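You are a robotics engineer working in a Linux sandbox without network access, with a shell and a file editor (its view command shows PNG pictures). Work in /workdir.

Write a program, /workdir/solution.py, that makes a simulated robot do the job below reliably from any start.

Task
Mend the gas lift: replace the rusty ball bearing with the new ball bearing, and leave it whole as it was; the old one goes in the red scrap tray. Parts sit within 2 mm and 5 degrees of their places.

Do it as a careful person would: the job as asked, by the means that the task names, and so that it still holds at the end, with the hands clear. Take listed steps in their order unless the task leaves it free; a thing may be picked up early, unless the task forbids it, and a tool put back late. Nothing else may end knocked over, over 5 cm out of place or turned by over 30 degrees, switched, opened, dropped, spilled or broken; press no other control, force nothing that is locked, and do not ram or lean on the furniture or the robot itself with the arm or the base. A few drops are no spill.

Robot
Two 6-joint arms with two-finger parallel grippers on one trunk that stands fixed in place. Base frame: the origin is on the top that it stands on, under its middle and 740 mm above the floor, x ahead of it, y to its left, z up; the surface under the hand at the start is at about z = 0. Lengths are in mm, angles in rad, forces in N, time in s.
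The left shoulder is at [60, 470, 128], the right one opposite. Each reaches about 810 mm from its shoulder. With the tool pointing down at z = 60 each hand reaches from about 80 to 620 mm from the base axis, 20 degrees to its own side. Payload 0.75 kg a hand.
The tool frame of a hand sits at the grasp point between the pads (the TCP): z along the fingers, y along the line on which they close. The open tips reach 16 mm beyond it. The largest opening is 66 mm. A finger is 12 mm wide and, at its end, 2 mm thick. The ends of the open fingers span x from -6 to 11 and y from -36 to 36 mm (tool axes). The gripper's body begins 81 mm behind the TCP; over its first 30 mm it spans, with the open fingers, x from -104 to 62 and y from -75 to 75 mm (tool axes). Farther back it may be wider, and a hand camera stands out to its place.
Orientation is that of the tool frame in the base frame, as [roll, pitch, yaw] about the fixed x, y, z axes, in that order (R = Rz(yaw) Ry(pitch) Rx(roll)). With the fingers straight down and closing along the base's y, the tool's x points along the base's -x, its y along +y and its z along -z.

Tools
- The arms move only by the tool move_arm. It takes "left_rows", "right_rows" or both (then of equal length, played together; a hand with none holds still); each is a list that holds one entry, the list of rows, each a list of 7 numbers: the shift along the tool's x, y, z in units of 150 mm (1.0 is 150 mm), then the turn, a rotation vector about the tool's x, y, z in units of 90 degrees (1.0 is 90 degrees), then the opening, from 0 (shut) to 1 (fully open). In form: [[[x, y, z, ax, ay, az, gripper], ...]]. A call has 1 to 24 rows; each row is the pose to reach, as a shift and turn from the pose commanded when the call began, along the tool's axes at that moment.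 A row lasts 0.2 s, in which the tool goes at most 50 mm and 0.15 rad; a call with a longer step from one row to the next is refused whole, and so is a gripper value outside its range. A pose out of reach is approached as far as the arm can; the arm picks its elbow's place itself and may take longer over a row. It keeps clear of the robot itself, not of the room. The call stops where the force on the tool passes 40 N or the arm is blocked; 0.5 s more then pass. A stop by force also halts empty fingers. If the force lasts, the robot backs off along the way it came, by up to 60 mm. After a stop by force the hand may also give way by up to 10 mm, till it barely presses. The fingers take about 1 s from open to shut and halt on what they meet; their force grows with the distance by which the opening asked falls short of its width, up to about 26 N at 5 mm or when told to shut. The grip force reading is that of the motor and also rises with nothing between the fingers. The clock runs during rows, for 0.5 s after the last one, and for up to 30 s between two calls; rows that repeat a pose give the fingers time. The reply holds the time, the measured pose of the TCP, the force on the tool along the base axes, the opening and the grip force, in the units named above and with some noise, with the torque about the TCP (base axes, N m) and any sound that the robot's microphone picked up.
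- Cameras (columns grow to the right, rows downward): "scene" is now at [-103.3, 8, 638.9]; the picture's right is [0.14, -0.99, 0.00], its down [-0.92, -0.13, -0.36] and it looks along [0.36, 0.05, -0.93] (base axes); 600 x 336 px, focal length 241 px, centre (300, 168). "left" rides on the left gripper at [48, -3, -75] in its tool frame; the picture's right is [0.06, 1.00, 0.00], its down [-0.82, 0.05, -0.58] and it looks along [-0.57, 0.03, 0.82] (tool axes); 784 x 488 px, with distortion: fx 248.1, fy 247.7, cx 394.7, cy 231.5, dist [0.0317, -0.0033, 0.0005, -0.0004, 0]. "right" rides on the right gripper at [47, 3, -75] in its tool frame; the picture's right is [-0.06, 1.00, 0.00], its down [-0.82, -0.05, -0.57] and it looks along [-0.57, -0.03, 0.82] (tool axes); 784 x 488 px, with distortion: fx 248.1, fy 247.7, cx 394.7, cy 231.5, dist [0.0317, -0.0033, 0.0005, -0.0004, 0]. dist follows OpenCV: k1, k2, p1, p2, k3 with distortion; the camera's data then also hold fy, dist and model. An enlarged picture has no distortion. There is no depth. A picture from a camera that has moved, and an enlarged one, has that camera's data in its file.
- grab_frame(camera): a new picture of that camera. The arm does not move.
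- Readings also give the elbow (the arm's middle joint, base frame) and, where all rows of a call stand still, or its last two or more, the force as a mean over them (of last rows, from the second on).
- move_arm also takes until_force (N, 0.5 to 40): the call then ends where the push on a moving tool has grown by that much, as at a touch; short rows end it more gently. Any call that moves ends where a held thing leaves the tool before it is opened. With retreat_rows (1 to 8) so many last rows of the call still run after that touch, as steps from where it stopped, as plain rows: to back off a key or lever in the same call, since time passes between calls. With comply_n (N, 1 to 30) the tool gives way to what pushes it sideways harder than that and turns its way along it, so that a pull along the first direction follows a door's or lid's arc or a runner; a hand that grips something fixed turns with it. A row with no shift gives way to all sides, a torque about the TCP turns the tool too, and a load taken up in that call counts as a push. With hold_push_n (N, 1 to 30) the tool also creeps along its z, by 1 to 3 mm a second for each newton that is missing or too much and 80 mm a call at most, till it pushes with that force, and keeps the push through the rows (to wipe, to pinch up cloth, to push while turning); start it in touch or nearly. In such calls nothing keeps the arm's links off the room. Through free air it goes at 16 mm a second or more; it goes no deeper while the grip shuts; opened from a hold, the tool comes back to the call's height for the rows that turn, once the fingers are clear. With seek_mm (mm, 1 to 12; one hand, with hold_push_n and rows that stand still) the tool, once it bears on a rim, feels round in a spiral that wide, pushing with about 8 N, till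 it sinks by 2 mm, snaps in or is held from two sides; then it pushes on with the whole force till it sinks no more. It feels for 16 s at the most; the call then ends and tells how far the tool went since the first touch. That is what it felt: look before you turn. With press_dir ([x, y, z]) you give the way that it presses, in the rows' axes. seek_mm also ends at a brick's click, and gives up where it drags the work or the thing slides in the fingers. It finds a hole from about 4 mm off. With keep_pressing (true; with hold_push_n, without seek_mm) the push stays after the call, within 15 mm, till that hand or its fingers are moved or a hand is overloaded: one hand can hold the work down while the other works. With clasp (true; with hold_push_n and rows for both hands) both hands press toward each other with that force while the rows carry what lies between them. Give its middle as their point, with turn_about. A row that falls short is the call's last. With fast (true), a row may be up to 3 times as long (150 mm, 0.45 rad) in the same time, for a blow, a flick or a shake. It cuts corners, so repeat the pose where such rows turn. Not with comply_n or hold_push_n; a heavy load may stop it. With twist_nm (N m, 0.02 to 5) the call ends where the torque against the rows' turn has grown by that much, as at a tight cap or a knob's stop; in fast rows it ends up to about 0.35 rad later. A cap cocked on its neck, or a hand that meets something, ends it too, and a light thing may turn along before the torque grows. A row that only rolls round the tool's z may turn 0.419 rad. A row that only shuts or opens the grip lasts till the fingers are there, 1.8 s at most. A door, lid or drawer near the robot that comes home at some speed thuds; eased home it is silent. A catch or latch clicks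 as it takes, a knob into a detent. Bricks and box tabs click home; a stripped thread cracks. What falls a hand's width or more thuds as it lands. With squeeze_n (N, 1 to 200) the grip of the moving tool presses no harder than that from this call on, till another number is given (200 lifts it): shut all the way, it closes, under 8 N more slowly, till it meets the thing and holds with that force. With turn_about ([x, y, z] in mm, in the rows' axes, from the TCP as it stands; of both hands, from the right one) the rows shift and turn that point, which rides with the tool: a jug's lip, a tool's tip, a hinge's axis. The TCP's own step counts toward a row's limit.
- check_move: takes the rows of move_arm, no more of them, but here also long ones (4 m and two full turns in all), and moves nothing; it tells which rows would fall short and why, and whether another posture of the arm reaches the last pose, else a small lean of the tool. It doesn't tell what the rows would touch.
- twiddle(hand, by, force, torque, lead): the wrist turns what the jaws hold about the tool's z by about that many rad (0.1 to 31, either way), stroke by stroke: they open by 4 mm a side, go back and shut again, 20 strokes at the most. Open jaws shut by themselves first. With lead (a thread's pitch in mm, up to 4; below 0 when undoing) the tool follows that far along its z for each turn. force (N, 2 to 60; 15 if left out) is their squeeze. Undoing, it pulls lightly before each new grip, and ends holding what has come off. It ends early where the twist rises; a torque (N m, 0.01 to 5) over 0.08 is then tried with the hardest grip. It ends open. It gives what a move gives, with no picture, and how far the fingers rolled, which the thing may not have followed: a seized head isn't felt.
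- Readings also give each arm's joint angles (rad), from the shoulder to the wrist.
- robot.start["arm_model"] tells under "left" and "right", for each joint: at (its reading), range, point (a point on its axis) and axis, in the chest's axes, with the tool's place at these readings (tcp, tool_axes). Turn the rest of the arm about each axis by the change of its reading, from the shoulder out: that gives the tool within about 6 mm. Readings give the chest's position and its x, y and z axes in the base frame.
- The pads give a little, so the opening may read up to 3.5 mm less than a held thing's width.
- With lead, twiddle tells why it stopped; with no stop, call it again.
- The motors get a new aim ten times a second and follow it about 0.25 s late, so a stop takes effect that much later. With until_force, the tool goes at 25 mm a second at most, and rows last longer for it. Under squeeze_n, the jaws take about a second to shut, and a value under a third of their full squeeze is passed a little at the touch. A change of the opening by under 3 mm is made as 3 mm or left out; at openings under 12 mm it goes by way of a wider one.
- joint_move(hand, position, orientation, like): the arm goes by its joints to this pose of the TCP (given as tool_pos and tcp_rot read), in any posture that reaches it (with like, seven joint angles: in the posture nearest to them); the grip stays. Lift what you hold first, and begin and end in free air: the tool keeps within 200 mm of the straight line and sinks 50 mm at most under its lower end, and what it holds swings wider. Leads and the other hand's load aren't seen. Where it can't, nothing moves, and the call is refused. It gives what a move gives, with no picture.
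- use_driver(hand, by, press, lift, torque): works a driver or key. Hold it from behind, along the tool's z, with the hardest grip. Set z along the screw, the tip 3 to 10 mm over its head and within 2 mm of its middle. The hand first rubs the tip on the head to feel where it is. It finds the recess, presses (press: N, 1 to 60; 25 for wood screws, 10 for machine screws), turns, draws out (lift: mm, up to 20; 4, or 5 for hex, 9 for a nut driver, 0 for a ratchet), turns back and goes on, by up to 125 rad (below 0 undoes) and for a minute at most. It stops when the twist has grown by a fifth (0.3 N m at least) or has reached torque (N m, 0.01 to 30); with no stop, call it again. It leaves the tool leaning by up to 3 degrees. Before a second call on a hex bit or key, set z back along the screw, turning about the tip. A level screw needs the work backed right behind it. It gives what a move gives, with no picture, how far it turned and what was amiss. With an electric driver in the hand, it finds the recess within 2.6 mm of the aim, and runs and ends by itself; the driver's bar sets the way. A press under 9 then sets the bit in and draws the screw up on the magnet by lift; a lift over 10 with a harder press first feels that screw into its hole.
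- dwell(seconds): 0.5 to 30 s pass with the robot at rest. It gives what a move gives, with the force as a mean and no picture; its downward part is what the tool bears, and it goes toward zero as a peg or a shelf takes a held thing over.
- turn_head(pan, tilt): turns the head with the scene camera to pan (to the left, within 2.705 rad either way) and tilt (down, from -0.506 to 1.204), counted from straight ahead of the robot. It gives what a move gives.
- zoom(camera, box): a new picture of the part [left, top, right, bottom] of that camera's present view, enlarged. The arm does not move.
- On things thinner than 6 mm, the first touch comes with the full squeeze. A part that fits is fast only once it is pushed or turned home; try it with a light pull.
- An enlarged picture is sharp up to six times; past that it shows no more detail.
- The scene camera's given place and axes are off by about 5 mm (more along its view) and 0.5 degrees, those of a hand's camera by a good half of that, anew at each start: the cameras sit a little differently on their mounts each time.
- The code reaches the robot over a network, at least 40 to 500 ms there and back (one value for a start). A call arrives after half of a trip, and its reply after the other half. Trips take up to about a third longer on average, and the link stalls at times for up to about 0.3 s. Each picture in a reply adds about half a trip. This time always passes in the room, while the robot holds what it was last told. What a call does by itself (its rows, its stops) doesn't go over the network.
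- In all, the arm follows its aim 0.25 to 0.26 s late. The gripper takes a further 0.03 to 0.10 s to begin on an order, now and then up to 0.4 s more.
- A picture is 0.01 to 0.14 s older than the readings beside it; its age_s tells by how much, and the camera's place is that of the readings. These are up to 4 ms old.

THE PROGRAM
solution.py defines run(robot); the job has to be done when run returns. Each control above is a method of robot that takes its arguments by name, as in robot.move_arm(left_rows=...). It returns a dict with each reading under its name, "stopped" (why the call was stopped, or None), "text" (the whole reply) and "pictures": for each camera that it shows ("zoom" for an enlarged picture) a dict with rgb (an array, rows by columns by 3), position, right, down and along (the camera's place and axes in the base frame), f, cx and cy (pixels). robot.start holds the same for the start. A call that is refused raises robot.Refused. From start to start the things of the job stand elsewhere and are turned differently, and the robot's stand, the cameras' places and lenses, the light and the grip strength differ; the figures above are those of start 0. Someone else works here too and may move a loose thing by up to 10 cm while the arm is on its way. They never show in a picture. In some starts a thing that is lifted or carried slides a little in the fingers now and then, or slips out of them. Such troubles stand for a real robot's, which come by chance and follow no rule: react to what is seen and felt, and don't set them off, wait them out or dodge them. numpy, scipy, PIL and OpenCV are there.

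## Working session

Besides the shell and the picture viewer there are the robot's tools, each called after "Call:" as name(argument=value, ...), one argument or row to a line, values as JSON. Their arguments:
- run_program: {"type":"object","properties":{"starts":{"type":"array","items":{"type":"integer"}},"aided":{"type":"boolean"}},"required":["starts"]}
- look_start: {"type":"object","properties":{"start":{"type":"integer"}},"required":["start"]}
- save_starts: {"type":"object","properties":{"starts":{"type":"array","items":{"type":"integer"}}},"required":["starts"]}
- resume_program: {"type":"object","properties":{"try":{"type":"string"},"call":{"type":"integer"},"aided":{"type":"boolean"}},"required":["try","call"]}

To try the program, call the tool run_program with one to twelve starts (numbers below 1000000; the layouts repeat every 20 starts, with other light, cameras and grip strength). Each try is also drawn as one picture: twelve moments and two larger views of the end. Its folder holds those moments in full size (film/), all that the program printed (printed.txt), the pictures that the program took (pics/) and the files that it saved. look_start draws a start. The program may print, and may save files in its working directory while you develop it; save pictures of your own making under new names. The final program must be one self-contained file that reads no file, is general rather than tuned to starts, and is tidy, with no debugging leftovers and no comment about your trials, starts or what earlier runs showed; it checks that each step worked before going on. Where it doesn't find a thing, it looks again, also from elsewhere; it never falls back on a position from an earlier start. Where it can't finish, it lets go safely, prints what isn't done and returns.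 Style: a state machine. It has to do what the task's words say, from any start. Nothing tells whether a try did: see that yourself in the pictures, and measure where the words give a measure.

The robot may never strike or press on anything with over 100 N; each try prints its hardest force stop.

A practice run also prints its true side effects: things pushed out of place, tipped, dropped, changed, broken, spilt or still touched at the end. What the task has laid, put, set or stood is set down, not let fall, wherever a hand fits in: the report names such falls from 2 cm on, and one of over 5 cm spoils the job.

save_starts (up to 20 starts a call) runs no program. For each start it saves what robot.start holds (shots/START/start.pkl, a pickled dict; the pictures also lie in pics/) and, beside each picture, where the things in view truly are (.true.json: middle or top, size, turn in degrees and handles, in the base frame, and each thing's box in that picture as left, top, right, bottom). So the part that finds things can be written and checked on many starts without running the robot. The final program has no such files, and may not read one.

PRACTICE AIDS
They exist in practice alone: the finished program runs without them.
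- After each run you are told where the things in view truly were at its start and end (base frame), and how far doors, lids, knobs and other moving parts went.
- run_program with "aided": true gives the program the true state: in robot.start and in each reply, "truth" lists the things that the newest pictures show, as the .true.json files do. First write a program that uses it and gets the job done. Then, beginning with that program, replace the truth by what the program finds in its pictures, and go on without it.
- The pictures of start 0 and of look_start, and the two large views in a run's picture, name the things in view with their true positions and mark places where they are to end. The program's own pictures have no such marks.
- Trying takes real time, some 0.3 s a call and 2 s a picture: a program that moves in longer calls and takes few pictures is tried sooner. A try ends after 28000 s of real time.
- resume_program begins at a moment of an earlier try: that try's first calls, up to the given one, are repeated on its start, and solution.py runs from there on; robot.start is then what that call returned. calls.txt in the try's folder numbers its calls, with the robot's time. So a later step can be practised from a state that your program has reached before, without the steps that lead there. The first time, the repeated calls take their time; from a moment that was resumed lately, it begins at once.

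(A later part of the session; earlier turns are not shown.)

```bash
cd /workdir && cat src/g_job.py
```

```text
# ---------------------------------------------------------------- the job

GOOD, POOR = 0.6, 0.42            # scores at which a part is clearly, and just, recognised
TILE = np.array([70.0, 130.0])    # half the patch of table that one picture of a search covers
MOST_TROUBLES, MOST_STEPS = 20, 400


class State(Enum):
    SURVEY = auto()
    NEXT = auto()
    APPROACH = auto()
    GRASP = auto()
    LIFT = auto()
    CARRY = auto()
    LINE_UP = auto()
    SET_DOWN = auto()
    INSPECT = auto()
    SEARCH = auto()
    RECOVER = auto()
    FINISH = auto()
    GIVE_UP = auto()
    END = auto()


class Job:
    """The state machine. Each state is a method that returns the next one."""

    def __init__(self, robot):
        self.robot = robot
        self.kit = Kit()
        self.head = Head(robot)
        self.hands = [Hand(robot, name, self.kit) for name in ("right", "left")]
        self.hands[0].other, self.hands[1].other = self.hands[::-1]
        self.planner = Planner(self.kit, self.head, self.hands)
        self.hand = self.hands[0]   # the hand at work
        self.part = None            # the part being dealt with
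        self.move = None            # and what is planned for it
        self.last_place = None      # where it was last known to be
        self.leads = None           # the sites that a search still proposes
        self.surveyed = False       # whether the fixtures' places can be trusted
        self.doubtful = []          # the parts that someone may have moved
        self.rechecked = []         # the parts that were looked at again at the end
        self.troubles = []          # the states that went wrong, and how

    def run(self):
        state, steps = State.SURVEY, 0
        while state is not State.END:
            steps += 1
            if steps > MOST_STEPS or len(self.troubles) > MOST_TROUBLES:
                state = State.GIVE_UP
            try:
                state = getattr(self, state.name.lower())()
            except (Trouble, self.robot.Refused, ValueError, cv2.error) as trouble:
                print(f"Trouble in {state.name}: {trouble}")
                self.troubles.append((state, trouble))
                state = State.END if state is State.GIVE_UP else State.RECOVER

    # ---- states

    def survey(self):
        """Find the fixtures with the head, and calibrate the hands' cameras."""
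        kit, right = self.kit, self.hands[0]
        self.rest()
        missing = list(kit.fixtures)
        for pan, tilt in HEAD_POSES:
            self.head.overview(pan, tilt)
            missing = [fixture for fixture in missing if not self.place_fixture(fixture)]
            if not missing:
                break
        else:
            raise Misplaced(f"the {missing[0].name} is nowhere to be seen")
        if pan:
            self.head.overview(*HEAD_POSES[0])
        if kit.easel is None:
            kit.easel = self.head.find_easel(kit.board)
            right.wall = self.head.find_wall(right.shoulder)
            self.last_place = kit.board.pose.p
            for part in kit.parts:
                part.site = None if part is kit.new else kit.rod_site(part)
        for hand in self.hands:
            hand.offset, hand.offsets = np.zeros(3), {}
            self.calibrate(hand)
        self.surveyed = True
        return State.NEXT

    def next(self):
        """Decide which part to move, with which hand, and where to."""
        if not self.surveyed:
            return State.SURVEY
        lost = [part for part in self.kit.parts if part.site is None]
        if lost:
            self.part = lost[0]
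            return State.SEARCH
        if self.doubtful:
            self.part = self.doubtful.pop()
            return State.INSPECT
        self.part = self.kit.next_part()
        if self.part is None:
            return State.FINISH
        self.move = self.planner.plan(self.part) or self.planner.make_room(self.part)
        if self.move is None:
            raise Trouble(f"there is no way to move the {self.part.name}")
        self.hand, self.part = self.move.hand, self.move.part
        return State.APPROACH

    def approach(self):
        """Hover over the part and make sure that it lies as planned."""
        hand, part, planned = self.hand, self.part, self.part.site
        hand.refer_to(planned.fixture)
        hand.grip = min(2 * part.radius + part.play, FULL_OPENING)
        hand.travel(self.grasp_pose(planned.pose, HOVER))
        site = self.locate(planned, thorough=False)
        if site is None:
            raise Trouble(f"the {part.name} is not where it was")
        part.site = site
        as_planned = site.is_near(planned) and hand.cramped(self.grasp_pose(site.pose), part) < 1
        return State.GRASP if as_planned else State.NEXT

    def grasp(self):
        """Look again from close by, go down round the part and close the fingers."""
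        hand, part, site = self.hand, self.part, self.part.site
        hand.steer(self.grasp_pose(site.pose, 8), tolerance=1.5)
        view = hand.mask(hand.look(site.pose(part.hull(6))))
        turning, sinking = 0.05 if site.lean else 1e-4, 0.5 if site.fixture else 2
        seen, score = part.recognise(view, [site.pose], lattice((4, 4, 0), 0.5),
                                     [turning] * 3 + [1, 1, sinking], self.rod_above(site.pose))
        if score < POOR:
            raise Trouble(f"the {part.name} is no longer there")
        hand.land(self.grasp_pose(seen))
        hand.set_opening(0)
        hold = hand.pose.inverse() * seen
        if abs(hand.opening - part.width(hold) + 1) > 3.5:
            raise Trouble(f"the fingers missed the {part.name}")
        aside = hold(-min(part.depth, part.height) / 2 * UP)[1]   # the fingers have centred it
        hand.held, hand.hold = part, hold.shifted([0, -aside, 0])
        part.site = None
        return State.LIFT

    def lift(self):
        """Raise the part straight up, off the rod if it is on it."""
        hand, part, kit = self.hand, self.part, self.kit
        self.measure_hold()
        start, foot = hand.pose, hand.pose(self.in_tool(part.foot))
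        on_rod = apart(foot, kit.stand.pose.p) < 12 and foot[2] < ROD_TOP + 8
        if on_rod and part is kit.column:
            site = kit.rod_site(part)
            self.slide(site, [z for z in (60, 85, 100) if z > foot[2]], part.middle)
            self.sight(site)
            self.measure_hold()
            if hand.hold.p[2] > TIP_Z - part.depth / 2:   # it has slid down: take it anew
                self.move.target = site
                return State.SET_DOWN
            self.slide(site, [z for z in (100, 112, 124, 136, 150, 170) if z > foot[2]], part.foot)
        else:
            rise = ROD_TOP + 12 - foot[2] if on_rod else 20
            for height in np.linspace(0, rise, int(rise / 15) + 2)[1:]:
                hand.steer(start.shifted(height * UP), tolerance=1.5, tries=2)
        return State.CARRY

    def carry(self):
        site = self.move.target
        self.hand.refer_to(site.fixture)
        self.hand.travel(self.placing_pose(site, self.planner.threading(self.part, site) + HOVER))
        return State.LINE_UP

    def line_up(self):
        """Bring the part exactly over its site."""
        part, site = self.part, self.move.target
        self.measure_hold()
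        view, aligned = self.sight(site)
        if site.fixture and not aligned:
            raise Misplaced(f"the {site.fixture.name} is not where it was")
        if site.on_rod:
            self.thread(site)
        elif site.fixture is self.kit.tray or view.is_plain(site.pose(part.foot), part.radius + 6):
            self.hand.steer(self.placing_pose(site, 12 if site.fixture else 20), tolerance=2)
        else:
            self.planner.taken.append(site.pose.p)
            self.doubtful = self.kit.loose_near(site.pose.p, 140)
            raise Trouble(f"something lies where the {part.name} was to wait")
        return State.SET_DOWN

    def set_down(self):
        """Lower the part till it bears, and only then let go."""
        hand, part, site = self.hand, self.part, self.move.target
        hand.heard = ""
        self.lower(site)
        if self.is_caught(site):
            hand.feel_for_hole()
            self.lower(site)
        if self.is_caught(site):
            raise Trouble(f"the {part.name} does not go down the rod")
        if site.on_rod and part is self.kit.cap:
            self.snap_on(site)
        elif site.fixture is self.kit.tray:
            hand.rise(2)   # or the opening fingertips would drag the light tray
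        hand.held, part.site, part.fallen = None, site, site.lean > UPRIGHT
        hand.set_opening(2 * part.radius + 12)
        hand.rise(part.depth + 25)
        return State.INSPECT

    def inspect(self):
        """Look at the part from above and note how it lies, or that it is not there."""
        part, thorough = self.part, self.part.fallen or self.leads is not None
        for _ in range(3):
            assumed = part.site
            self.hand = self.viewer(assumed)
            self.hand.refer_to(assumed.fixture)
            self.hand.grip = FULL_OPENING
            self.hand.travel(self.planner.viewing_pose(self.hand, part, assumed))
            self.last_place, part.site = assumed.pose.p, self.locate(assumed, thorough)
            if part.site is None:
                return State.NEXT
            if part.site.is_near(assumed):
                break
        self.leads = None
        return State.NEXT

    def search(self):
        """Propose the next site where the lost part may be."""
        self.leads = self.leads or self.find_leads(self.last_place)
        self.part.site = next(self.leads, None)
        if self.part.site is None:
            self.leads = None
            raise Trouble(f"the {self.part.name} is nowhere to be seen")
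        return State.INSPECT

    def recover(self):
        """Get clear after a trouble, and find out how things stand."""
        hand, part = self.hand, self.part
        state, trouble = self.troubles[-1]
        if (state in (State.SURVEY, State.NEXT, State.SEARCH)
                and [state for state, _ in self.troubles[-3:]] == [state] * 3):
            return State.GIVE_UP
        self.surveyed &= not isinstance(trouble, Misplaced)
        if isinstance(trouble, Dropped):
            hand.held, part.fallen, self.last_place = None, True, hand.pose.p
            self.robot.dwell(seconds=2)
        if hand.held:
            sites = [site for sites in self.planner.parking(hand, part) for site in sites
                     if self.surveyed or not site.fixture]
            self.move.target = self.planner.site_for(hand, part, hand.hold, sites)
            return State.LIFT if self.move.target else State.GIVE_UP
        if not hand.resting:
            hand.set_opening(hand.grip or 2 * part.radius + part.play)
            hand.rise(max(30, 150 - hand.pose.p[2]))
        if self.surveyed and state is State.INSPECT and not part.site.on_rod:
            part.site = None
        return State.INSPECT if self.surveyed and part and part.site else State.NEXT

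    def finish(self):
        """Take the hands away, and see that the old bearing and the cap are still in place."""
        self.rest()
        for part in (self.kit.rusty, self.kit.cap):
            view = self.head.look(part.site.pose(part.hull(25)))
            _, score = part.recognise(view, [part.site.pose], lattice((15, 15, 0), 1),
                                      [1e-4] * 3 + [2] * 3)
            if score < POOR and part not in self.rechecked:
                self.part = part
                self.rechecked.append(part)
                return State.INSPECT
        print("Done: the new bearing is in, the gas lift is whole, the rusty one is in the tray.")
        return State.END

    def give_up(self):
        """Say what is not done, set down what is held, and take the hand away."""
        hand, kit = self.hand, self.kit
        missing = [part.name for part in kit.wanted if part not in kit.stack() or part.fallen]
        if kit.easel is None:
            print("Not done: the gas lift has not been touched.")
        elif missing:
            print("Not done: not in place on the gas lift: " + ", ".join(missing) + ".")
        if not kit.is_scrapped():
            print("Not done: the rusty bearing is not in the scrap tray.")
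        if hand.held:
            hand.play([hand.aim.shifted(-hand.aim.p[2] * UP)], pace=5, until_force=10)
            hand.held = None
        if not hand.resting:
            hand.set_opening(FULL_OPENING)
            hand.rise(max(30, 150 - hand.pose.p[2]))
            self.rest()
        return State.END

    # ---- moving

    def rest(self):
        for hand in self.hands:
            hand.rest()

    def viewer(self, site):
        """The hand at work if it can look down on a site, else the nearest."""
        if not site.on_rod and tilt_of(self.hand.over(site.pose.p + 80 * UP)) < PLAIN_TILTS[1]:
            return self.hand
        return self.planner.nearest_first(site.pose.p)[0]

    def in_tool(self, point):
        """A point of the held part, in the tool frame."""
        return self.hand.hold(point)

    def grasp_pose(self, pose, gap=None):
        """The tool's pose for taking the part from a pose, or with its tips a gap above it."""
        planned = self.move.source.pose
        tool = Pose(swing(planned.axis, pose.axis), pose.p) * self.move.tool.shifted(-planned.p)
        if gap is None:
            return tool
        tips = tool(finger(1, 0)[1:4])[:, 2].min()
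        return tool.shifted((pose(self.part.hull())[:, 2].max() + gap - tips) * UP)

    def placing_pose(self, site, gap):
        return self.planner.placing_pose(self.hand, self.hand.hold, site).shifted(gap * UP)

    def slide(self, site, heights, point):
        """Take the part's foot through these heights, keeping a point of it on the rod's axis."""
        for height in heights:
            self.hand.steer(self.placing_pose(site, height - self.part.seat), self.in_tool(point),
                            tries=3)

    def thread(self, site):
        """Centre the part just over the tip of the rod; guide the column over the washers too."""
        hand, part = self.hand, self.part
        self.slide(site, [ROD_TOP + 5], part.foot)
        if not self.measure_hold():
            raise Trouble(f"the {part.name} does not show in the fingers")
        self.sight(site)
        hand.steer(self.placing_pose(site, ROD_TOP + 3 - part.seat), self.in_tool(part.foot))
        if part is self.kit.column:
            self.slide(site, [141, 128], part.foot)
            self.slide(site, [108, 87, 67], part.middle)
            self.sight(site)
            self.slide(site, [62], np.zeros(3))

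    def gap(self, site):
        """How far the held part is above a site."""
        return self.hand.pose(self.hand.hold.p)[2] - site.pose.p[2]

    def is_caught(self, site):
        """Whether the held part, lowered, stays well above its seat on the rod."""
        return site.on_rod and self.gap(site) > (9 if self.part is self.kit.cap else 4)

    def lower(self, site):
        """Lower the part till it bears."""
        point, gap = self.in_tool(self.part.middle), self.gap(site)
        for force in (6, 9, 12, 12):
            if site.fixture and gap < 1.2:
                break
            beyond = 10 if site.fixture else 20
            met = self.hand.press(self.placing_pose(site, -beyond), point, force)
            gap, before = self.gap(site), gap
            # The joints' friction can end a press just after its start.
            confirmed = before - gap < 1 and force > 6
            if met and not site.on_rod and (confirmed or (before - gap > 6 and not site.fixture)):
                break

    def snap_on(self, site):
        """Push the cap till it is heard to snap, or seen to be home after a hard push."""
        hand = self.hand
        for force in (26, 34):
            if "snap" in hand.heard:
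                break
            hand.press(self.placing_pose(site, -22), self.in_tool(self.part.foot), force)
        if "snap" not in hand.heard and not (self.measure_hold() and self.gap(site) < 1):
            raise Trouble("the cap does not snap on")

    # ---- looking

    def calibrate(self, hand):
        """Let a hand's camera find its fingertips, against another background if need be."""
        for heading in (0.5, -0.5, 1.0):
            if hand.calibrated or hand.calibrate():
                return
            hand.travel(hand.over(hand.shoulder + REST, heading))
        raise Misplaced(f"the {hand.name} camera does not make out its fingertips")

    def place_fixture(self, fixture):
        """Find a fixture with the head; what lies on it has moved with it."""
        pose = self.head.find_fixture(fixture)
        if pose is None:
            return False
        for part in self.kit.parts:
            if part.site and part.site.fixture is fixture:
                part.site.pose = pose * fixture.pose.inverse() * part.site.pose
        fixture.pose = pose
        return True

    def sight(self, site):
        """Align the hand with a site's fixture; returns a close picture, and whether it worked."""
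        hand, kit, fixture = self.hand, self.kit, site.fixture
        share, aligned = 0, False
        if fixture:
            wide = hand.mask(hand.look(fixture.pose(fixture.corners(30))))
            if fixture in hand.offsets:
                pose, share = fit([wide], fixture.shape, fixture.pose,
                                  [0.02, 0.02, 0.04, 10, 10, 5], [30, 20, 10, 4, 2])
            if share < 0.7:
                guesses = [fixture.pose.shifted(shift) for shift in lattice((30, 30, 0), 15)]
                pose, share = best_fit([wide], fixture.shape, guesses, [0.07] * 3 + [20] * 3,
                                       [25, 15, 8, 4, 2])
            aligned = share > 0.6 and norm((pose.p - fixture.pose.p) * [1, 1, 2]) < 45
            if aligned:
                hand.align(fixture, pose, [wide])
        detail = site.pose(self.part.hull(6 if site.on_rod else 28))
        if site.on_rod:
            rings = [hoop(kit.stack()[-1].radius + 6, z) for z in (120, ROD_TOP + 8)]
            detail = np.vstack([fixture.pose(np.vstack(rings)), detail[detail[:, 2] > 120]])
        close = hand.mask(hand.look(detail))
        if site.on_rod and aligned:
            pose, _ = fit([wide, close], kit.stand_shape, fixture.pose, [0.006] * 3 + [2] * 3,
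                          [2, 1.2, 0.8, 0.5])
            hand.align(fixture, pose, [close])
        return close, aligned

    def rod_above(self, pose):
        """How far the rod stands out of the part in this pose."""
        return (ROD_TOP - pose.p[2]) * (apart(pose.p, self.kit.stand.pose.p) < 5)

    def locate(self, site, thorough):
        """Look for the part at a site, or near it; returns where it truly is, or None."""
        part, kit = self.part, self.kit
        view, aligned = self.sight(site)
        if site.on_rod and not aligned:
            raise Misplaced("the stand is not where it was")
        step, score = part.radius / 12, 0
        if not thorough:
            turning = 0.1 if site.lean else 1e-4
            shifts = lattice((12, 12, 4 if aligned else 8), (step / 1.5, step / 1.5, 4))
            pose, score = part.recognise(view, [site.pose],
                                         lattice((1.5, 1.5, 3), 0.5) if site.on_rod else shifts,
                                         [turning] * 3 + [1, 1, 2], self.rod_above(site.pose))
        if score < GOOD:
            middle, doubt = site.pose(part.middle), 0.15 if site.lean > 1 else 0.05
            found = self.along_rod(view) if site.on_rod else self.near(view, middle, 26)
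            pose, score = found if score < POOR or found[1] > score + doubt else (pose, score)
        if score < POOR:
            return None
        if site.on_rod:
            seated = kit.rod_site(part)
            if abs(pose.p[2] - seated.pose.p[2]) < 3 and angle_between(pose.axis, UP) < UPRIGHT:
                return seated
            part.fallen = True
            return Site(pose, kit.stand, on_rod=True)
        pose = pose if part.is_ring else part.right_way_round(view, pose, site.pose.axis)
        found = kit.loose_site(part, pose, exact=aligned and part.is_ring)
        if not aligned:
            self.hand.offset = self.hand.offset + (found.pose.p[2] - pose.p[2]) * UP
        return found

    def along_rod(self, view):
        """Recognise the part anywhere between its seat and the tip of the rod."""
        part = self.part
        half = (ROD_TOP - part.seat) / 2
        pose = self.kit.rod_site(part, part.seat + half).pose
        axes = [UP] + [axis for lean in (0.15, 0.3) * part.is_ring
                       for axis in hoop(np.sin(lean), np.cos(lean), 8)]
        return part.recognise(view, [Pose(swing(UP, axis), pose.p) for axis in axes],
                              lattice((3, 3, half + 4), (0.75, 0.75, 1.5)), [1e-4] * 3 + [1, 1, 2])

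    def near(self, view, point, span):
        """Recognise the part lying in any way within a span of a point."""
        part, point = self.part, point * [1, 1, 0]
        floors = self.kit.ground(point + lattice((span, span, 0), 4), 0, part)
        top = floors[floors < 25].max(initial=0)
        step = part.radius / 9
        poses = [part.resting(axis, point + top / 2 * UP) for axis in part.axes()]
        return part.recognise(view, poses, lattice((span, span, top / 2 + 4), (step, step, 6)),
                              [1e-4] * 3 + [2, 2, 4])

    def measure_hold(self):
        """Measure how the part lies in the fingers; False if it does not show."""
        hand, part = self.hand, self.part
        rod = self.rod_above(hand.pose * hand.hold)
        view = hand.mask(hand.look((hand.pose * hand.hold)(part.hull(8))), held=False)
        view.pose = hand.pose.inverse() * view.pose
        spread = [0.02, 0.04, 0.01, 1, 1, 1]
        hold, score = part.recognise(view, [hand.hold], lattice((3, 1, 4), 0.5), spread, rod)
        if score < GOOD:
            pad = Pose(p=[PAD_X, 0, TIP_Z - part.depth / 2])
            poses = [pad * Pose(turn([0, angle, 0])) * pad.inverse() * hand.hold
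                     for angle in (0, -0.15, 0.15, -0.3, 0.3, -0.45, 0.45)]
            found = part.recognise(view, poses, lattice((8, 1, 10), 1), spread, rod)
            hold, score = found if found[1] > score + 0.05 else (hold, score)
        if score > POOR:
            hand.hold = hold
        return score > POOR

    def find_leads(self, place):
        """Sites where the lost part may be: on the rod, in the head's view, in the hands' view."""
        part, kit = self.part, self.kit
        on_tip = kit.rod_site(part, ROD_TOP)
        by_the_rod = apart(place, on_tip.pose.p) < 60
        if by_the_rod:
            yield on_tip
        if by_the_rod and part.is_ring:
            view = self.hand.mask(self.hand.look(kit.stand.pose(kit.stand.corners())))
            yield from self.leads_in(view, kit.stand.pose(hoop(48, 0, 6)), 24)
        tiles = TABLE + lattice((*4 * TILE, 0), (*2 * TILE, 1))
        half = TILE + max(2 * part.radius, part.height / 2)
        for by_hand, tile in product((False, True), tiles[np.argsort(apart(tiles, place))]):
            view = self.view_of(tile, half, by_hand)
            if view is not None:
                spots = part.spots(view, tile, half)
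                spots = spots[(kit.ground(spots, 0) < 25) & self.planner.is_open(spots)]
                yield from self.leads_in(view, spots[:3], part.height / 3 + 8)
        if not by_the_rod and part.fallen:
            yield on_tip

    def leads_in(self, view, spots, span):
        """Sites, the likeliest first, where the part shows within a span of these spots."""
        part, kit = self.part, self.kit
        found = [self.near(view, spot, span) for spot in spots]
        for pose, score in sorted(found, key=lambda result: -result[1]):
            site = kit.loose_site(part, pose)
            propped = kit.ground(site.pose.p, part.radius + 12, part) > 0
            if score > POOR and (propped or site.lean < 0.6 or not part.is_ring):
                yield site

    def view_of(self, middle, half, by_hand):
        """A picture of a patch of the table; None if the hand cannot get over it."""
        corners = middle + lattice((*half, 0), (*half, 1))
        if not by_hand:
            self.rest()
            return self.head.look(corners)
        hand = self.planner.nearest_first(middle)[0]
        point = middle + 230 * UP - 50 * unit((middle - hand.shoulder) * [1, 1, 0])
        point[:2] *= max(1, (TRUNK + 20) / norm(point[:2]))
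        pose = hand.cleared(hand.over(point), 40)
        if point[0] < 0 or not hand.reaches([pose]):
            return None
        self.hand, hand.grip = hand, FULL_OPENING
        hand.travel(pose)
        return hand.mask(hand.look(corners))


def run(robot):
    Job(robot).run()
```

Call:
run_program(
  starts=[52,53,54,55,56,57,58,59,60,61,62,70],
)

```text
start 52: the program ran to its end; ended at 474 s after 431 calls; force stops 0; side effects: none; picture: runs/039_start52/film.png
truly, at the start (base frame, mm): gas lift stand middle [170.0, -305.0, 79.0], turned -159.0 degrees; new ball bearing middle [147.0, 16.0, 27.0], turned -89.0 degrees; lift column middle [170.0, -305.0, 88.0], turned -159.0 degrees; brass end washer middle [170.0, -305.0, 143.0], turned -159.0 degrees; retaining cap middle [170.0, -305.0, 156.0], turned -159.0 degrees; scrap tray top [111.0, 166.0, 4.0], turned -93.0 degrees
truly, at the end (base frame, mm): gas lift stand middle [170.0, -305.0, 79.0], turned -159.0 degrees; lift column middle [170.0, -305.0, 88.0], turned -156.0 degrees; brass end washer middle [170.0, -306.0, 143.0], turned -157.0 degrees; retaining cap middle [170.0, -305.0, 156.0], turned -158.0 degrees; rusty ball bearing middle [113.0, 158.0, 9.0], turned -143.0 degrees; scrap tray top [111.0, 166.0, 4.0], turned -93.0 degrees; gas lift leaflet middle [419.0, -76.0, 133.0], turned -94.0 degrees
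Done: the new bearing is in, the gas lift is whole, the rusty one is in the tray. real 663 s

start 53: the program ran to its end; ended at 461 s after 455 calls; force stops 0; side effects: none; picture: runs/039_start53/film.png
truly, at the start (base frame, mm): gas lift stand middle [233.0, -194.0, 79.0], turned -134.0 degrees; new ball bearing middle [200.0, 79.0, 27.0], turned -83.0 degrees; lift column middle [233.0, -194.0, 88.0], turned -134.0 degrees; brass end washer middle [233.0, -194.0, 143.0], turned -134.0 degrees; retaining cap middle [233.0, -194.0, 156.0], turned -134.0 degrees; scrap tray top [181.0, 273.0, 4.0], turned -82.0 degrees; red scrap tray middle [181.0, 273.0, 18.0], turned -82.0 degrees
truly, at the end (base frame, mm): gas lift stand middle [233.0, -194.0, 79.0], turned -134.0 degrees; new ball bearing middle [233.0, -194.0, 127.0], turned -100.0 degrees; lift column middle [233.0, -195.0, 88.0], turned -134.0 degrees; brass end washer middle [233.0, -195.0, 143.0], turned -133.0 degrees; retaining cap middle [233.0, -194.0, 156.0], turned -134.0 degrees; rusty ball bearing middle [180.0, 281.0, 9.0], turned -117.0 degrees; scrap tray top [181.0, 273.0, 4.0], turned -82.0 degrees; red scrap tray middle [181.0, 273.0, 18.0], turned -82.0 degrees
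Done: the new bearing is in, the gas lift is whole, the rusty one is in the tray. real 630 s

start 54: the program ran to its end; ended at 469 s after 436 calls; force stops 0; side effects: none; picture: runs/039_start54/film.png
truly, at the start (base frame, mm): gas lift stand middle [210.0, -229.0, 79.0], turned -115.0 degrees; new ball bearing middle [155.0, 58.0, 27.0], turned -97.0 degrees; lift column middle [210.0, -229.0, 88.0], turned -115.0 degrees; brass end washer middle [210.0, -229.0, 143.0], turned -115.0 degrees; retaining cap middle [210.0, -229.0, 156.0], turned -115.0 degrees; scrap tray top [108.0, 219.0, 4.0], turned -110.0 degrees; red scrap tray middle [108.0, 219.0, 18.0], turned -110.0 degrees
truly, at the end (base frame, mm): gas lift stand middle [210.0, -229.0, 79.0], turned -115.0 degrees; lift column middle [210.0, -228.0, 88.0], turned -122.0 degrees; brass end washer middle [210.0, -229.0, 143.0], turned -116.0 degrees; retaining cap middle [210.0, -229.0, 156.0], turned -116.0 degrees; rusty ball bearing middle [108.0, 217.0, 9.0], turned -86.0 degrees; scrap tray top [108.0, 218.0, 4.0], turned -110.0 degrees; red scrap tray middle [108.0, 218.0, 18.0], turned -110.0 degrees
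Done: the new bearing is in, the gas lift is whole, the rusty one is in the tray. real 663 s

start 55: the program ran to its end; ended at 627 s after 485 calls; force stops 0; side effects: none; picture: runs/039_start55/film.png
truly, at the start (base frame, mm): gas lift stand middle [216.0, -243.0, 79.0], turned -86.0 degrees; new ball bearing middle [200.0, 121.0, 27.0], turned -98.0 degrees; lift column middle [216.0, -243.0, 88.0], turned -86.0 degrees; brass end washer middle [216.0, -243.0, 143.0], turned -86.0 degrees; retaining cap middle [216.0, -243.0, 156.0], turned -86.0 degrees; scrap tray top [260.0, 283.0, 4.0], turned -112.0 degrees; red scrap tray middle [260.0, 283.0, 18.0], turned -112.0 degrees
truly, at the end (base frame, mm): gas lift stand middle [216.0, -243.0, 79.0], turned -86.0 degrees; new ball bearing middle [217.0, -243.0, 127.0], turned 16.0 degrees; lift column middle [217.0, -244.0, 88.0], turned -86.0 degrees; brass end washer middle [217.0, -244.0, 143.0], turned -87.0 degrees; retaining cap middle [216.0, -243.0, 156.0], turned -86.0 degrees; rusty ball bearing middle [260.0, 281.0, 9.0], turned -54.0 degrees; scrap tray top [260.0, 283.0, 4.0], turned -112.0 degrees; red scrap tray middle [260.0, 283.0, 18.0], turned -112.0 degrees
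Done: the new bearing is in, the gas lift is whole, the rusty one is in the tray. real 740 s

start 56: the program ran to its end; ended at 617 s after 487 calls; force stops 0; side effects: none; picture: runs/039_start56/film.png
truly, at the start (base frame, mm): gas lift stand middle [177.0, -227.0, 79.0], turned -54.0 degrees; new ball bearing middle [141.0, 54.0, 27.0], turned -78.0 degrees; lift column middle [177.0, -227.0, 88.0], turned -54.0 degrees; brass end washer middle [177.0, -227.0, 143.0], turned -54.0 degrees; retaining cap middle [177.0, -227.0, 156.0], turned -54.0 degrees; scrap tray top [138.0, 223.0, 4.0], turned -77.0 degrees; red scrap tray middle [138.0, 223.0, 18.0], turned -77.0 degrees
truly, at the end (base frame, mm): gas lift stand middle [177.0, -226.0, 79.0], turned -54.0 degrees; lift column middle [177.0, -227.0, 88.0], turned -55.0 degrees; brass end washer middle [177.0, -227.0, 143.0], turned -55.0 degrees; retaining cap middle [177.0, -226.0, 156.0], turned -54.0 degrees; rusty ball bearing middle [137.0, 223.0, 9.0], turned -50.0 degrees; scrap tray top [138.0, 223.0, 4.0], turned -77.0 degrees; red scrap tray middle [138.0, 223.0, 18.0], turned -77.0 degrees
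Trouble in CARRY: the brass washer slipped out of the fingers
Done: the new bearing is in, the gas lift is whole, the rusty one is in the tray. real 778 s

start 57: the program ran to its end; ended at 613 s after 559 calls; force stops 0; side effects: none; picture: runs/039_start57/film.png
truly, at the start (base frame, mm): gas lift stand middle [261.0, -303.0, 79.0], turned -108.0 degrees; new ball bearing middle [199.0, -40.0, 27.0], turned -94.0 degrees; lift column middle [261.0, -303.0, 88.0], turned -108.0 degrees; brass end washer middle [261.0, -303.0, 143.0], turned -108.0 degrees; retaining cap middle [261.0, -303.0, 156.0], turned -108.0 degrees; scrap tray top [198.0, 121.0, 4.0], turned -88.0 degrees; gas lift leaflet middle [474.0, -115.0, 133.0], turned -89.0 degrees
truly, at the end (base frame, mm): gas lift stand middle [261.0, -303.0, 79.0], turned -108.0 degrees; lift column middle [261.0, -303.0, 88.0], turned -112.0 degrees; brass end washer middle [260.0, -303.0, 143.0], turned -89.0 degrees; retaining cap middle [261.0, -303.0, 156.0], turned -110.0 degrees; rusty ball bearing middle [197.0, 121.0, 9.0], turned -80.0 degrees; scrap tray top [198.0, 121.0, 4.0], turned -88.0 degrees; gas lift leaflet middle [474.0, -115.0, 133.0], turned -89.0 degrees
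Trouble in LINE_UP: the brass washer slipped out of the fingers
Trouble in CARRY: the brass washer slipped out of the fingers
Done: the new bearing is in, the gas lift is whole, the rusty one is in the tray. real 823 s

start 58: the program ran to its end; ended at 1778 s after 1785 calls; force stops 1, the hardest at 48 N; side effects: none; picture: runs/039_start58/film.png
truly, at the start (base frame, mm): gas lift stand middle [129.0, -306.0, 79.0], turned -86.0 degrees; new ball bearing middle [156.0, -14.0, 27.0], turned -100.0 degrees; lift column middle [129.0, -306.0, 88.0], turned -86.0 degrees; brass end washer middle [129.0, -306.0, 143.0], turned -86.0 degrees; retaining cap middle [129.0, -306.0, 156.0], turned -86.0 degrees; scrap tray top [186.0, 183.0, 4.0], turned -110.0 degrees; gas lift leaflet middle [422.0, -78.0, 133.0], turned -88.0 degrees
truly, at the end (base frame, mm): gas lift stand middle [129.0, -306.0, 79.0], turned -86.0 degrees; rod bumper middle [129.0, -306.0, 107.0], turned -86.0 degrees; bright race washer middle [129.0, -307.0, 134.0], turned -174.0 degrees; lift column middle [523.0, -619.0, 25.0], turned -55.0 degrees; brass end washer middle [181.0, -75.0, 15.0], turned -76.0 degrees; retaining cap middle [185.0, -138.0, 21.0], turned -82.0 degrees; rusty ball bearing middle [184.0, 184.0, 9.0], turned -67.0 degrees; scrap tray top [186.0, 184.0, 4.0], turned -110.0 degrees; red scrap tray middle [186.0, 184.0, 18.0], turned -110.0 degrees
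Trouble in APPROACH: the column is not where it was
Trouble in APPROACH: the column is not where it was
Trouble in LINE_UP: the column slipped out of the fingers
Trouble in APPROACH: the right arm fell short
Trouble in CARRY: the right arm was stopped on its way
Not done: not in place on the gas lift: column, brass washer, retaining cap. real 1680 s

start 59: the program ran to its end; ended at 450 s after 437 calls; force stops 0; side effects: none; picture: runs/039_start59/film.png
truly, at the start (base frame, mm): gas lift stand middle [223.0, -271.0, 79.0], turned -95.0 degrees; new ball bearing middle [217.0, 43.0, 27.0], turned -102.0 degrees; lift column middle [223.0, -271.0, 88.0], turned -95.0 degrees; brass end washer middle [223.0, -271.0, 143.0], turned -95.0 degrees; retaining cap middle [223.0, -271.0, 156.0], turned -95.0 degrees; scrap tray top [220.0, 222.0, 4.0], turned -73.0 degrees; red scrap tray middle [220.0, 222.0, 18.0], turned -73.0 degrees
truly, at the end (base frame, mm): gas lift stand middle [223.0, -271.0, 79.0], turned -95.0 degrees; new ball bearing middle [222.0, -271.0, 127.0], turned -127.0 degrees; lift column middle [223.0, -271.0, 88.0], turned -100.0 degrees; brass end washer middle [223.0, -271.0, 143.0], turned -99.0 degrees; retaining cap middle [223.0, -271.0, 156.0], turned -97.0 degrees; rusty ball bearing middle [223.0, 219.0, 9.0], turned -54.0 degrees; scrap tray top [220.0, 221.0, 4.0], turned -73.0 degrees; red scrap tray middle [220.0, 221.0, 18.0], turned -73.0 degrees
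Done: the new bearing is in, the gas lift is whole, the rusty one is in the tray. real 628 s

start 60: the program ran to its end; ended at 460 s after 445 calls; force stops 0; side effects: none; picture: runs/039_start60/film.png
truly, at the start (base frame, mm): gas lift stand middle [18.0, -153.0, 79.0], turned -79.0 degrees; new ball bearing middle [98.0, 134.0, 27.0], turned -90.0 degrees; lift column middle [18.0, -153.0, 88.0], turned -79.0 degrees; brass end washer middle [18.0, -153.0, 143.0], turned -79.0 degrees; retaining cap middle [18.0, -153.0, 156.0], turned -79.0 degrees; scrap tray top [127.0, 281.0, 4.0], turned -87.0 degrees; red scrap tray middle [127.0, 281.0, 18.0], turned -87.0 degrees
truly, at the end (base frame, mm): gas lift stand middle [18.0, -153.0, 79.0], turned -79.0 degrees; lift column middle [19.0, -154.0, 88.0], turned -82.0 degrees; brass end washer middle [18.0, -153.0, 143.0], turned -82.0 degrees; retaining cap middle [18.0, -153.0, 156.0], turned -80.0 degrees; rusty ball bearing middle [126.0, 282.0, 9.0], turned -80.0 degrees; scrap tray top [128.0, 281.0, 4.0], turned -87.0 degrees; red scrap tray middle [128.0, 281.0, 18.0], turned -87.0 degrees
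Done: the new bearing is in, the gas lift is whole, the rusty one is in the tray. real 670 s

start 61: the program ran to its end; ended at 545 s after 528 calls; force stops 0; side effects: none; picture: runs/039_start61/film.png
truly, at the start (base frame, mm): gas lift stand middle [204.0, -151.0, 79.0], turned -124.0 degrees; new ball bearing middle [204.0, 125.0, 27.0], turned -89.0 degrees; lift column middle [204.0, -151.0, 88.0], turned -124.0 degrees; brass end washer middle [204.0, -151.0, 143.0], turned -124.0 degrees; retaining cap middle [204.0, -151.0, 156.0], turned -124.0 degrees; scrap tray top [236.0, 268.0, 4.0], turned -87.0 degrees; red scrap tray middle [236.0, 268.0, 18.0], turned -87.0 degrees; gas lift leaflet middle [473.0, 53.0, 133.0], turned -94.0 degrees; bearing board middle [255.0, 76.0, 14.0], turned -89.0 degrees
truly, at the end (base frame, mm): gas lift stand middle [204.0, -151.0, 79.0], turned -124.0 degrees; new ball bearing middle [204.0, -152.0, 127.0], turned -114.0 degrees; lift column middle [204.0, -151.0, 88.0], turned -123.0 degrees; brass end washer middle [204.0, -152.0, 143.0], turned -123.0 degrees; retaining cap middle [204.0, -151.0, 156.0], turned -125.0 degrees; rusty ball bearing middle [235.0, 267.0, 9.0], turned -108.0 degrees; scrap tray top [236.0, 267.0, 4.0], turned -87.0 degrees; red scrap tray middle [236.0, 267.0, 18.0], turned -87.0 degrees
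Trouble in SET_DOWN: the new bearing does not go down the rod
Done: the new bearing is in, the gas lift is whole, the rusty one is in the tray. real 736 s

start 62: the program ran to its end; ended at 444 s after 427 calls; force stops 0; side effects: none; picture: runs/039_start62/film.png
truly, at the start (base frame, mm): gas lift stand middle [104.0, -193.0, 79.0], turned -129.0 degrees; new ball bearing middle [152.0, 75.0, 27.0], turned -92.0 degrees; lift column middle [104.0, -193.0, 88.0], turned -129.0 degrees; brass end washer middle [104.0, -193.0, 143.0], turned -129.0 degrees; retaining cap middle [104.0, -193.0, 156.0], turned -129.0 degrees; scrap tray top [180.0, 228.0, 4.0], turned -96.0 degrees; red scrap tray middle [180.0, 228.0, 18.0], turned -96.0 degrees
truly, at the end (base frame, mm): gas lift stand middle [104.0, -193.0, 79.0], turned -129.0 degrees; lift column middle [104.0, -194.0, 88.0], turned -129.0 degrees; brass end washer middle [104.0, -193.0, 143.0], turned -129.0 degrees; retaining cap middle [104.0, -193.0, 156.0], turned -129.0 degrees; rusty ball bearing middle [182.0, 230.0, 9.0], turned -109.0 degrees; scrap tray top [180.0, 228.0, 4.0], turned -96.0 degrees; red scrap tray middle [180.0, 228.0, 18.0], turned -96.0 degrees
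Done: the new bearing is in, the gas lift is whole, the rusty one is in the tray. real 632 s

start 70: the program ran to its end; ended at 531 s after 511 calls; force stops 0; side effects: none; picture: runs/039_start70/film.png
truly, at the start (base frame, mm): gas lift stand middle [124.0, -214.0, 79.0], turned -54.0 degrees; new ball bearing middle [143.0, 125.0, 27.0], turned -88.0 degrees; lift column middle [124.0, -214.0, 88.0], turned -54.0 degrees; brass end washer middle [124.0, -214.0, 143.0], turned -54.0 degrees; retaining cap middle [124.0, -214.0, 156.0], turned -54.0 degrees; scrap tray top [167.0, 276.0, 4.0], turned -93.0 degrees; red scrap tray middle [167.0, 276.0, 18.0], turned -93.0 degrees
truly, at the end (base frame, mm): gas lift stand middle [124.0, -214.0, 79.0], turned -54.0 degrees; lift column middle [125.0, -213.0, 88.0], turned -53.0 degrees; brass end washer middle [124.0, -214.0, 143.0], turned -52.0 degrees; retaining cap middle [124.0, -214.0, 156.0], turned -53.0 degrees; rusty ball bearing middle [166.0, 275.0, 9.0], turned -55.0 degrees; scrap tray top [167.0, 276.0, 4.0], turned -93.0 degrees; red scrap tray middle [167.0, 276.0, 18.0], turned -93.0 degrees
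Done: the new bearing is in, the gas lift is whole, the rusty one is in the tray. real 710 s
```

```bash
cd /workdir && ls runs/039_start58 | head; wc -l runs/039_start58/printed.txt; cat dev/sum2.py | head -30; cat dev/debug.py
```

```text
calls.txt
film
film.png
fric.pkl
log.pkl
log.txt
pics
printed.txt
solution.py
6 runs/039_start58/printed.txt
import sys,re,glob
for d in sorted(glob.glob(f'/workdir/runs/{sys.argv[1]}*'),key=lambda d:int(d.split('start')[1])):
    if len(sys.argv)>3 and d.split('start')[1] not in sys.argv[3:]: continue
    out=[];st='';on=False;ns=0
    for l in open(d+'/log.txt'):
        l=re.sub(' +',' ',l.strip()); l=re.sub(r'(\d)\.\d*(?=[ \]])',r'\1',l) if not l.startswith('fit#') else l
        if l.startswith('=='): w=l.split(); st=w[1][:4]+'@'+w[-1]; continue
        if l.startswith(('INJECT','Trouble')): on=True
        if not on: continue
        if l.startswith('fit#') and ' P:' in l:
            sh=float(re.search(r'share (\S+)',l)[1]); n=int(re.search(r' n (\d+)',l)[1])
            if (n>1 and sh>.35) or (sh<.5 and not st.startswith('sear')): out.append(st+' '+re.sub(r'(\d)\.\d*(?=[ \]])',r'\1',l.split(' ')[0][3:]+' %.2f| '%sh+l.split(' at ')[1].split(' n ')[0]))
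        elif l.startswith('PLAN'):
            out.append(st+' '+l[5:].split(' cpu')[0].replace('tilt ','t').replace('heading ','h').replace('lean ','L'))
            if len(re.findall('lean 0',l))==2 and 'from' in l and out[-2].startswith('x'): on=False
        elif l.startswith('TRUTH'):
            t='T '+l[l.index('['):]
            if t not in out: out.append(t)
        elif l.startswith(('INJECT','Trouble','RECOV','Not','Time')) and 'injected' not in l: out.append(l[:90])
    print('##',d.split('/')[-1],len(out)); print('\n'.join('  '+o.replace('[ ','[') for o in out[:int(sys.argv[2])]))

# ================= development logging =================
import pickle as _pk, time as _tm, traceback as _tb
np.set_printoptions(precision=2,suppress=True,linewidth=200)
_L=[]; _V=[]; _ctx={'job':None,'truth':None,'quiet':0}
def _pp(P): return (P.R,P.p) if P is not None else None
_vinit=View.__init__
def _vi(self,picture,pose=None,white=0.0):
    _vinit(self,picture,pose,white); self.n=len(_V)
    j=_ctx['job']; h=j.hand if j else None
    _V.append(dict(jpg=cv2.imencode('.png',picture['rgb'])[1],f=picture['f'],cx=picture['cx'],cy=picture['cy'],pose=_pp(self.pose),truth=_ctx['truth'],
        tool=_pp(h.pose) if h else None,opening=h.opening if h else None,held=h.held.name if h and h.held else None,hold=_pp(h.hold) if h else None,
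        white=np.array(white),hand=h.name if h else None,cam=_ctx.get('cam'),state=_ctx.get('state'),part=j.part.name if j and j.part else None,
        fixtures=[_pp(f.pose) for f in j.kit.fixtures]+[_pp(j.kit.easel)] if j else None,
        sites={p.name:(_pp(p.site.pose),p.site.on_rod) for p in j.kit.parts if p.site} if j else None))
View.__init__=_vi
def _log(views,shape,pose,out,share,name,reach,**k):
    ov=[]
    for v in views:
        E=shape(out.inverse()(v.pose.p)); m=measure(v,E,out,reach); ov.append((v.n,v.project(out(E[:,:3])),m['visible'],m['trust'],m['shift'],_pp(v.pose)))
    _L.append(dict(name=name,ov=ov,pose0=_pp(pose),pose=_pp(out),share=share,state=_ctx.get('state'),**k))
    print('   fit#%d'%(len(_L)-1),name,[v.n for v in views],'share %.2f'%share,'moved',out.p-pose.p,np.degrees(turn_of(swing(pose.axis,out.axis)) if k else turn_of(out.R@pose.R.T)),'at',out.p,*(['lean %.0f'%np.degrees(angle_between(out.axis,UP)),'n',k['n'],'col',chroma(k['colour'])] if k else []))
def _name(shape): return getattr(getattr(shape,'__self__',None),'name',shape.__name__)
def _quiet(f,*a):
    _ctx['quiet']+=1
    try: return f(*a)
    finally: _ctx['quiet']-=1
_fit,_best,_rec=fit,best_fit,Part.recognise
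def fit(views,shape,pose,spread,reaches):
    out,share=_fit(views,shape,pose,spread,reaches)
    if not _ctx['quiet']: _log(views,shape,pose,out,share,_name(shape),reaches[-1])
    return out,share
def best_fit(views,shape,poses,spread,reaches):
    out,share=_quiet(_best,views,shape,poses,spread,reaches)
    _log(views,shape,poses[len(poses)//2],out,share,_name(shape)+'*',reaches[-1]); return out,share
def _r(self,view,poses,shifts,spread,rod=0.0):
    out,score=_quiet(_rec,self,view,poses,shifts,spread,rod)
    c,h=view.sample(view.project(out(self.skin()))[None]); c=np.median(c[~h],0) if (~h).any() else np.zeros(3)
    _log([view],lambda e:self.shape(e,rod),poses[0],out,score,'P:'+self.name.split()[0],0.5,n=len(poses),colour=c,args=([_pp(p) for p in poses],shifts.astype(np.float16),spread,rod),mask=cv2.imencode('.png',view.hidden.astype(np.uint8))[1]); return out,score
Part.recognise=_r
_plan=Planner.first_move
def _p(self,hand,part,lists):
    t=_tm.process_time(); r=_plan(self,hand,part,lists)
    if r:
        h,T,s=r.hand,r.tool,r.target
        print('   PLAN',h.name,'tilt %.0f'%np.degrees(tilt_of(T)),'heading %.0f'%np.degrees(wrapped(bearing(np.cross(T.R[:,1],UP))-bearing(T.p-h.shoulder))),'from',part.site.pose.p,'lean %.0f'%np.degrees(part.site.lean),'to',s.pose.p,'lean %.0f'%np.degrees(s.lean),s.fixture and s.fixture.name,'cpu %.1f'%(_tm.process_time()-t))
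    return r
Planner.first_move=_p
_gap=Job.gap
def _g(self,site):
    g=_gap(self,site); print('   gap %.1f'%g,(self.hand.pose(self.in_tool(self.part.middle))-site.pose(self.part.middle))[:2]); return g
Job.gap=_g
_steer=Hand.steer
def _s(self,goal,point=np.zeros(3),**k):
    _steer(self,goal,point,**k); print('   miss',goal(point)-self.pose(point),k.get('tries',8))
Hand.steer=_s
_F=[]
_ls=Hand.learn_sag
def _l(self,turned):
    lag=np.linalg.lstsq(self.jacobian(),self.reading.way_to(self.command),rcond=1e-6)[0]
    _F.append((self.name,self.guessed,self.held and self.held.name,_ctx.get('state'),self.angles.copy(),turned,lag,self.sag.copy(),self.jacobian())); _ls(self,turned)
Hand.learn_sag=_l
class _Robot:
    def __init__(s,r): s.r=r; s.start=r.start; s.Refused=r.Refused; s.n=0
    def __getattr__(s,k):
        def call(**kw):
            _ctx['cam']=kw.get('camera'); s.n+=1
            if _tm.time()-_ctx['t0']>_ctx.get('limit',2200): raise TimeoutError('dev limit')
            rep=getattr(s.r,k)(**kw)
            if 'truth' in rep and rep['pictures']: _ctx['truth']=rep['truth']
            if k=='check_move' and 'short' in rep['text']: print('  %d mv check'%s.n,rep['text'][:110])
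            if k=='joint_move': print('  %d mv joint'%s.n,np.array(kw['position']),rep[kw['hand']+'_tool_pos'],rep['stopped'] or '')
            if k=='move_arm':
                n='left' if 'left_rows' in kw else 'right'; rows=kw[n+'_rows'][0]; snd=[l for l in rep['text'].split('\n') if 'sound' in l.lower() or 'heard' in l.lower()]
                print('  %d mv'%s.n,n[0],len(rows),np.array(rows[-1][:3])*150,{a:b for a,b in kw.items() if 'rows' not in a} or '','->',rep[n+'_tool_pos'],'F',rep[n+'_force'],'o',rep[n+'_opening'],(rep['stopped'] or '')[17:70],*snd)
            return rep
        return call
def _wrap(name):
    f=getattr(Job,name)
    def g(self):
        _ctx['job']=self; _ctx['state']=name
        print('==',name,self.part.name.split()[0] if self.part else '-', 'call',self.robot.n)
        out=f(self)
        if _ctx['truth'] and self.part and name in('inspect','search'):
            for t in _ctx['truth']:
                if self.part.name.split()[0] in t['name']: print('   TRUTH',t['name'],t['centre'],t['tilt'],t['foot_top_z'])
        return out
    setattr(Job,name,g)
try: _scenario()
except NameError: pass
for _st in State:
    if hasattr(Job,_st.name.lower()): _wrap(_st.name.lower())
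_run=run
def run(robot):
    t=_ctx['t0']=_tm.time()
    import sys,io
    out=sys.stdout; log=open('log.txt','w')
    class Tee:
        def write(s,x): log.write(x); log.flush(); buf.append(x)
        def flush(s): pass
    buf=[]; sys.stdout=Tee()
    try: _run(_Robot(robot))
    except Exception: print(_tb.format_exc())
    finally:
        sys.stdout=out
        _pk.dump((_L,_V),open('log.pkl','wb')); _pk.dump(_F,open('fric.pkl','wb'))
        print('\n'.join([l[:200] for l in ''.join(buf).split('\n') if l and not l.startswith(('  ','=='))][-6:]),'real %.0f s'%(_tm.time()-t))
```

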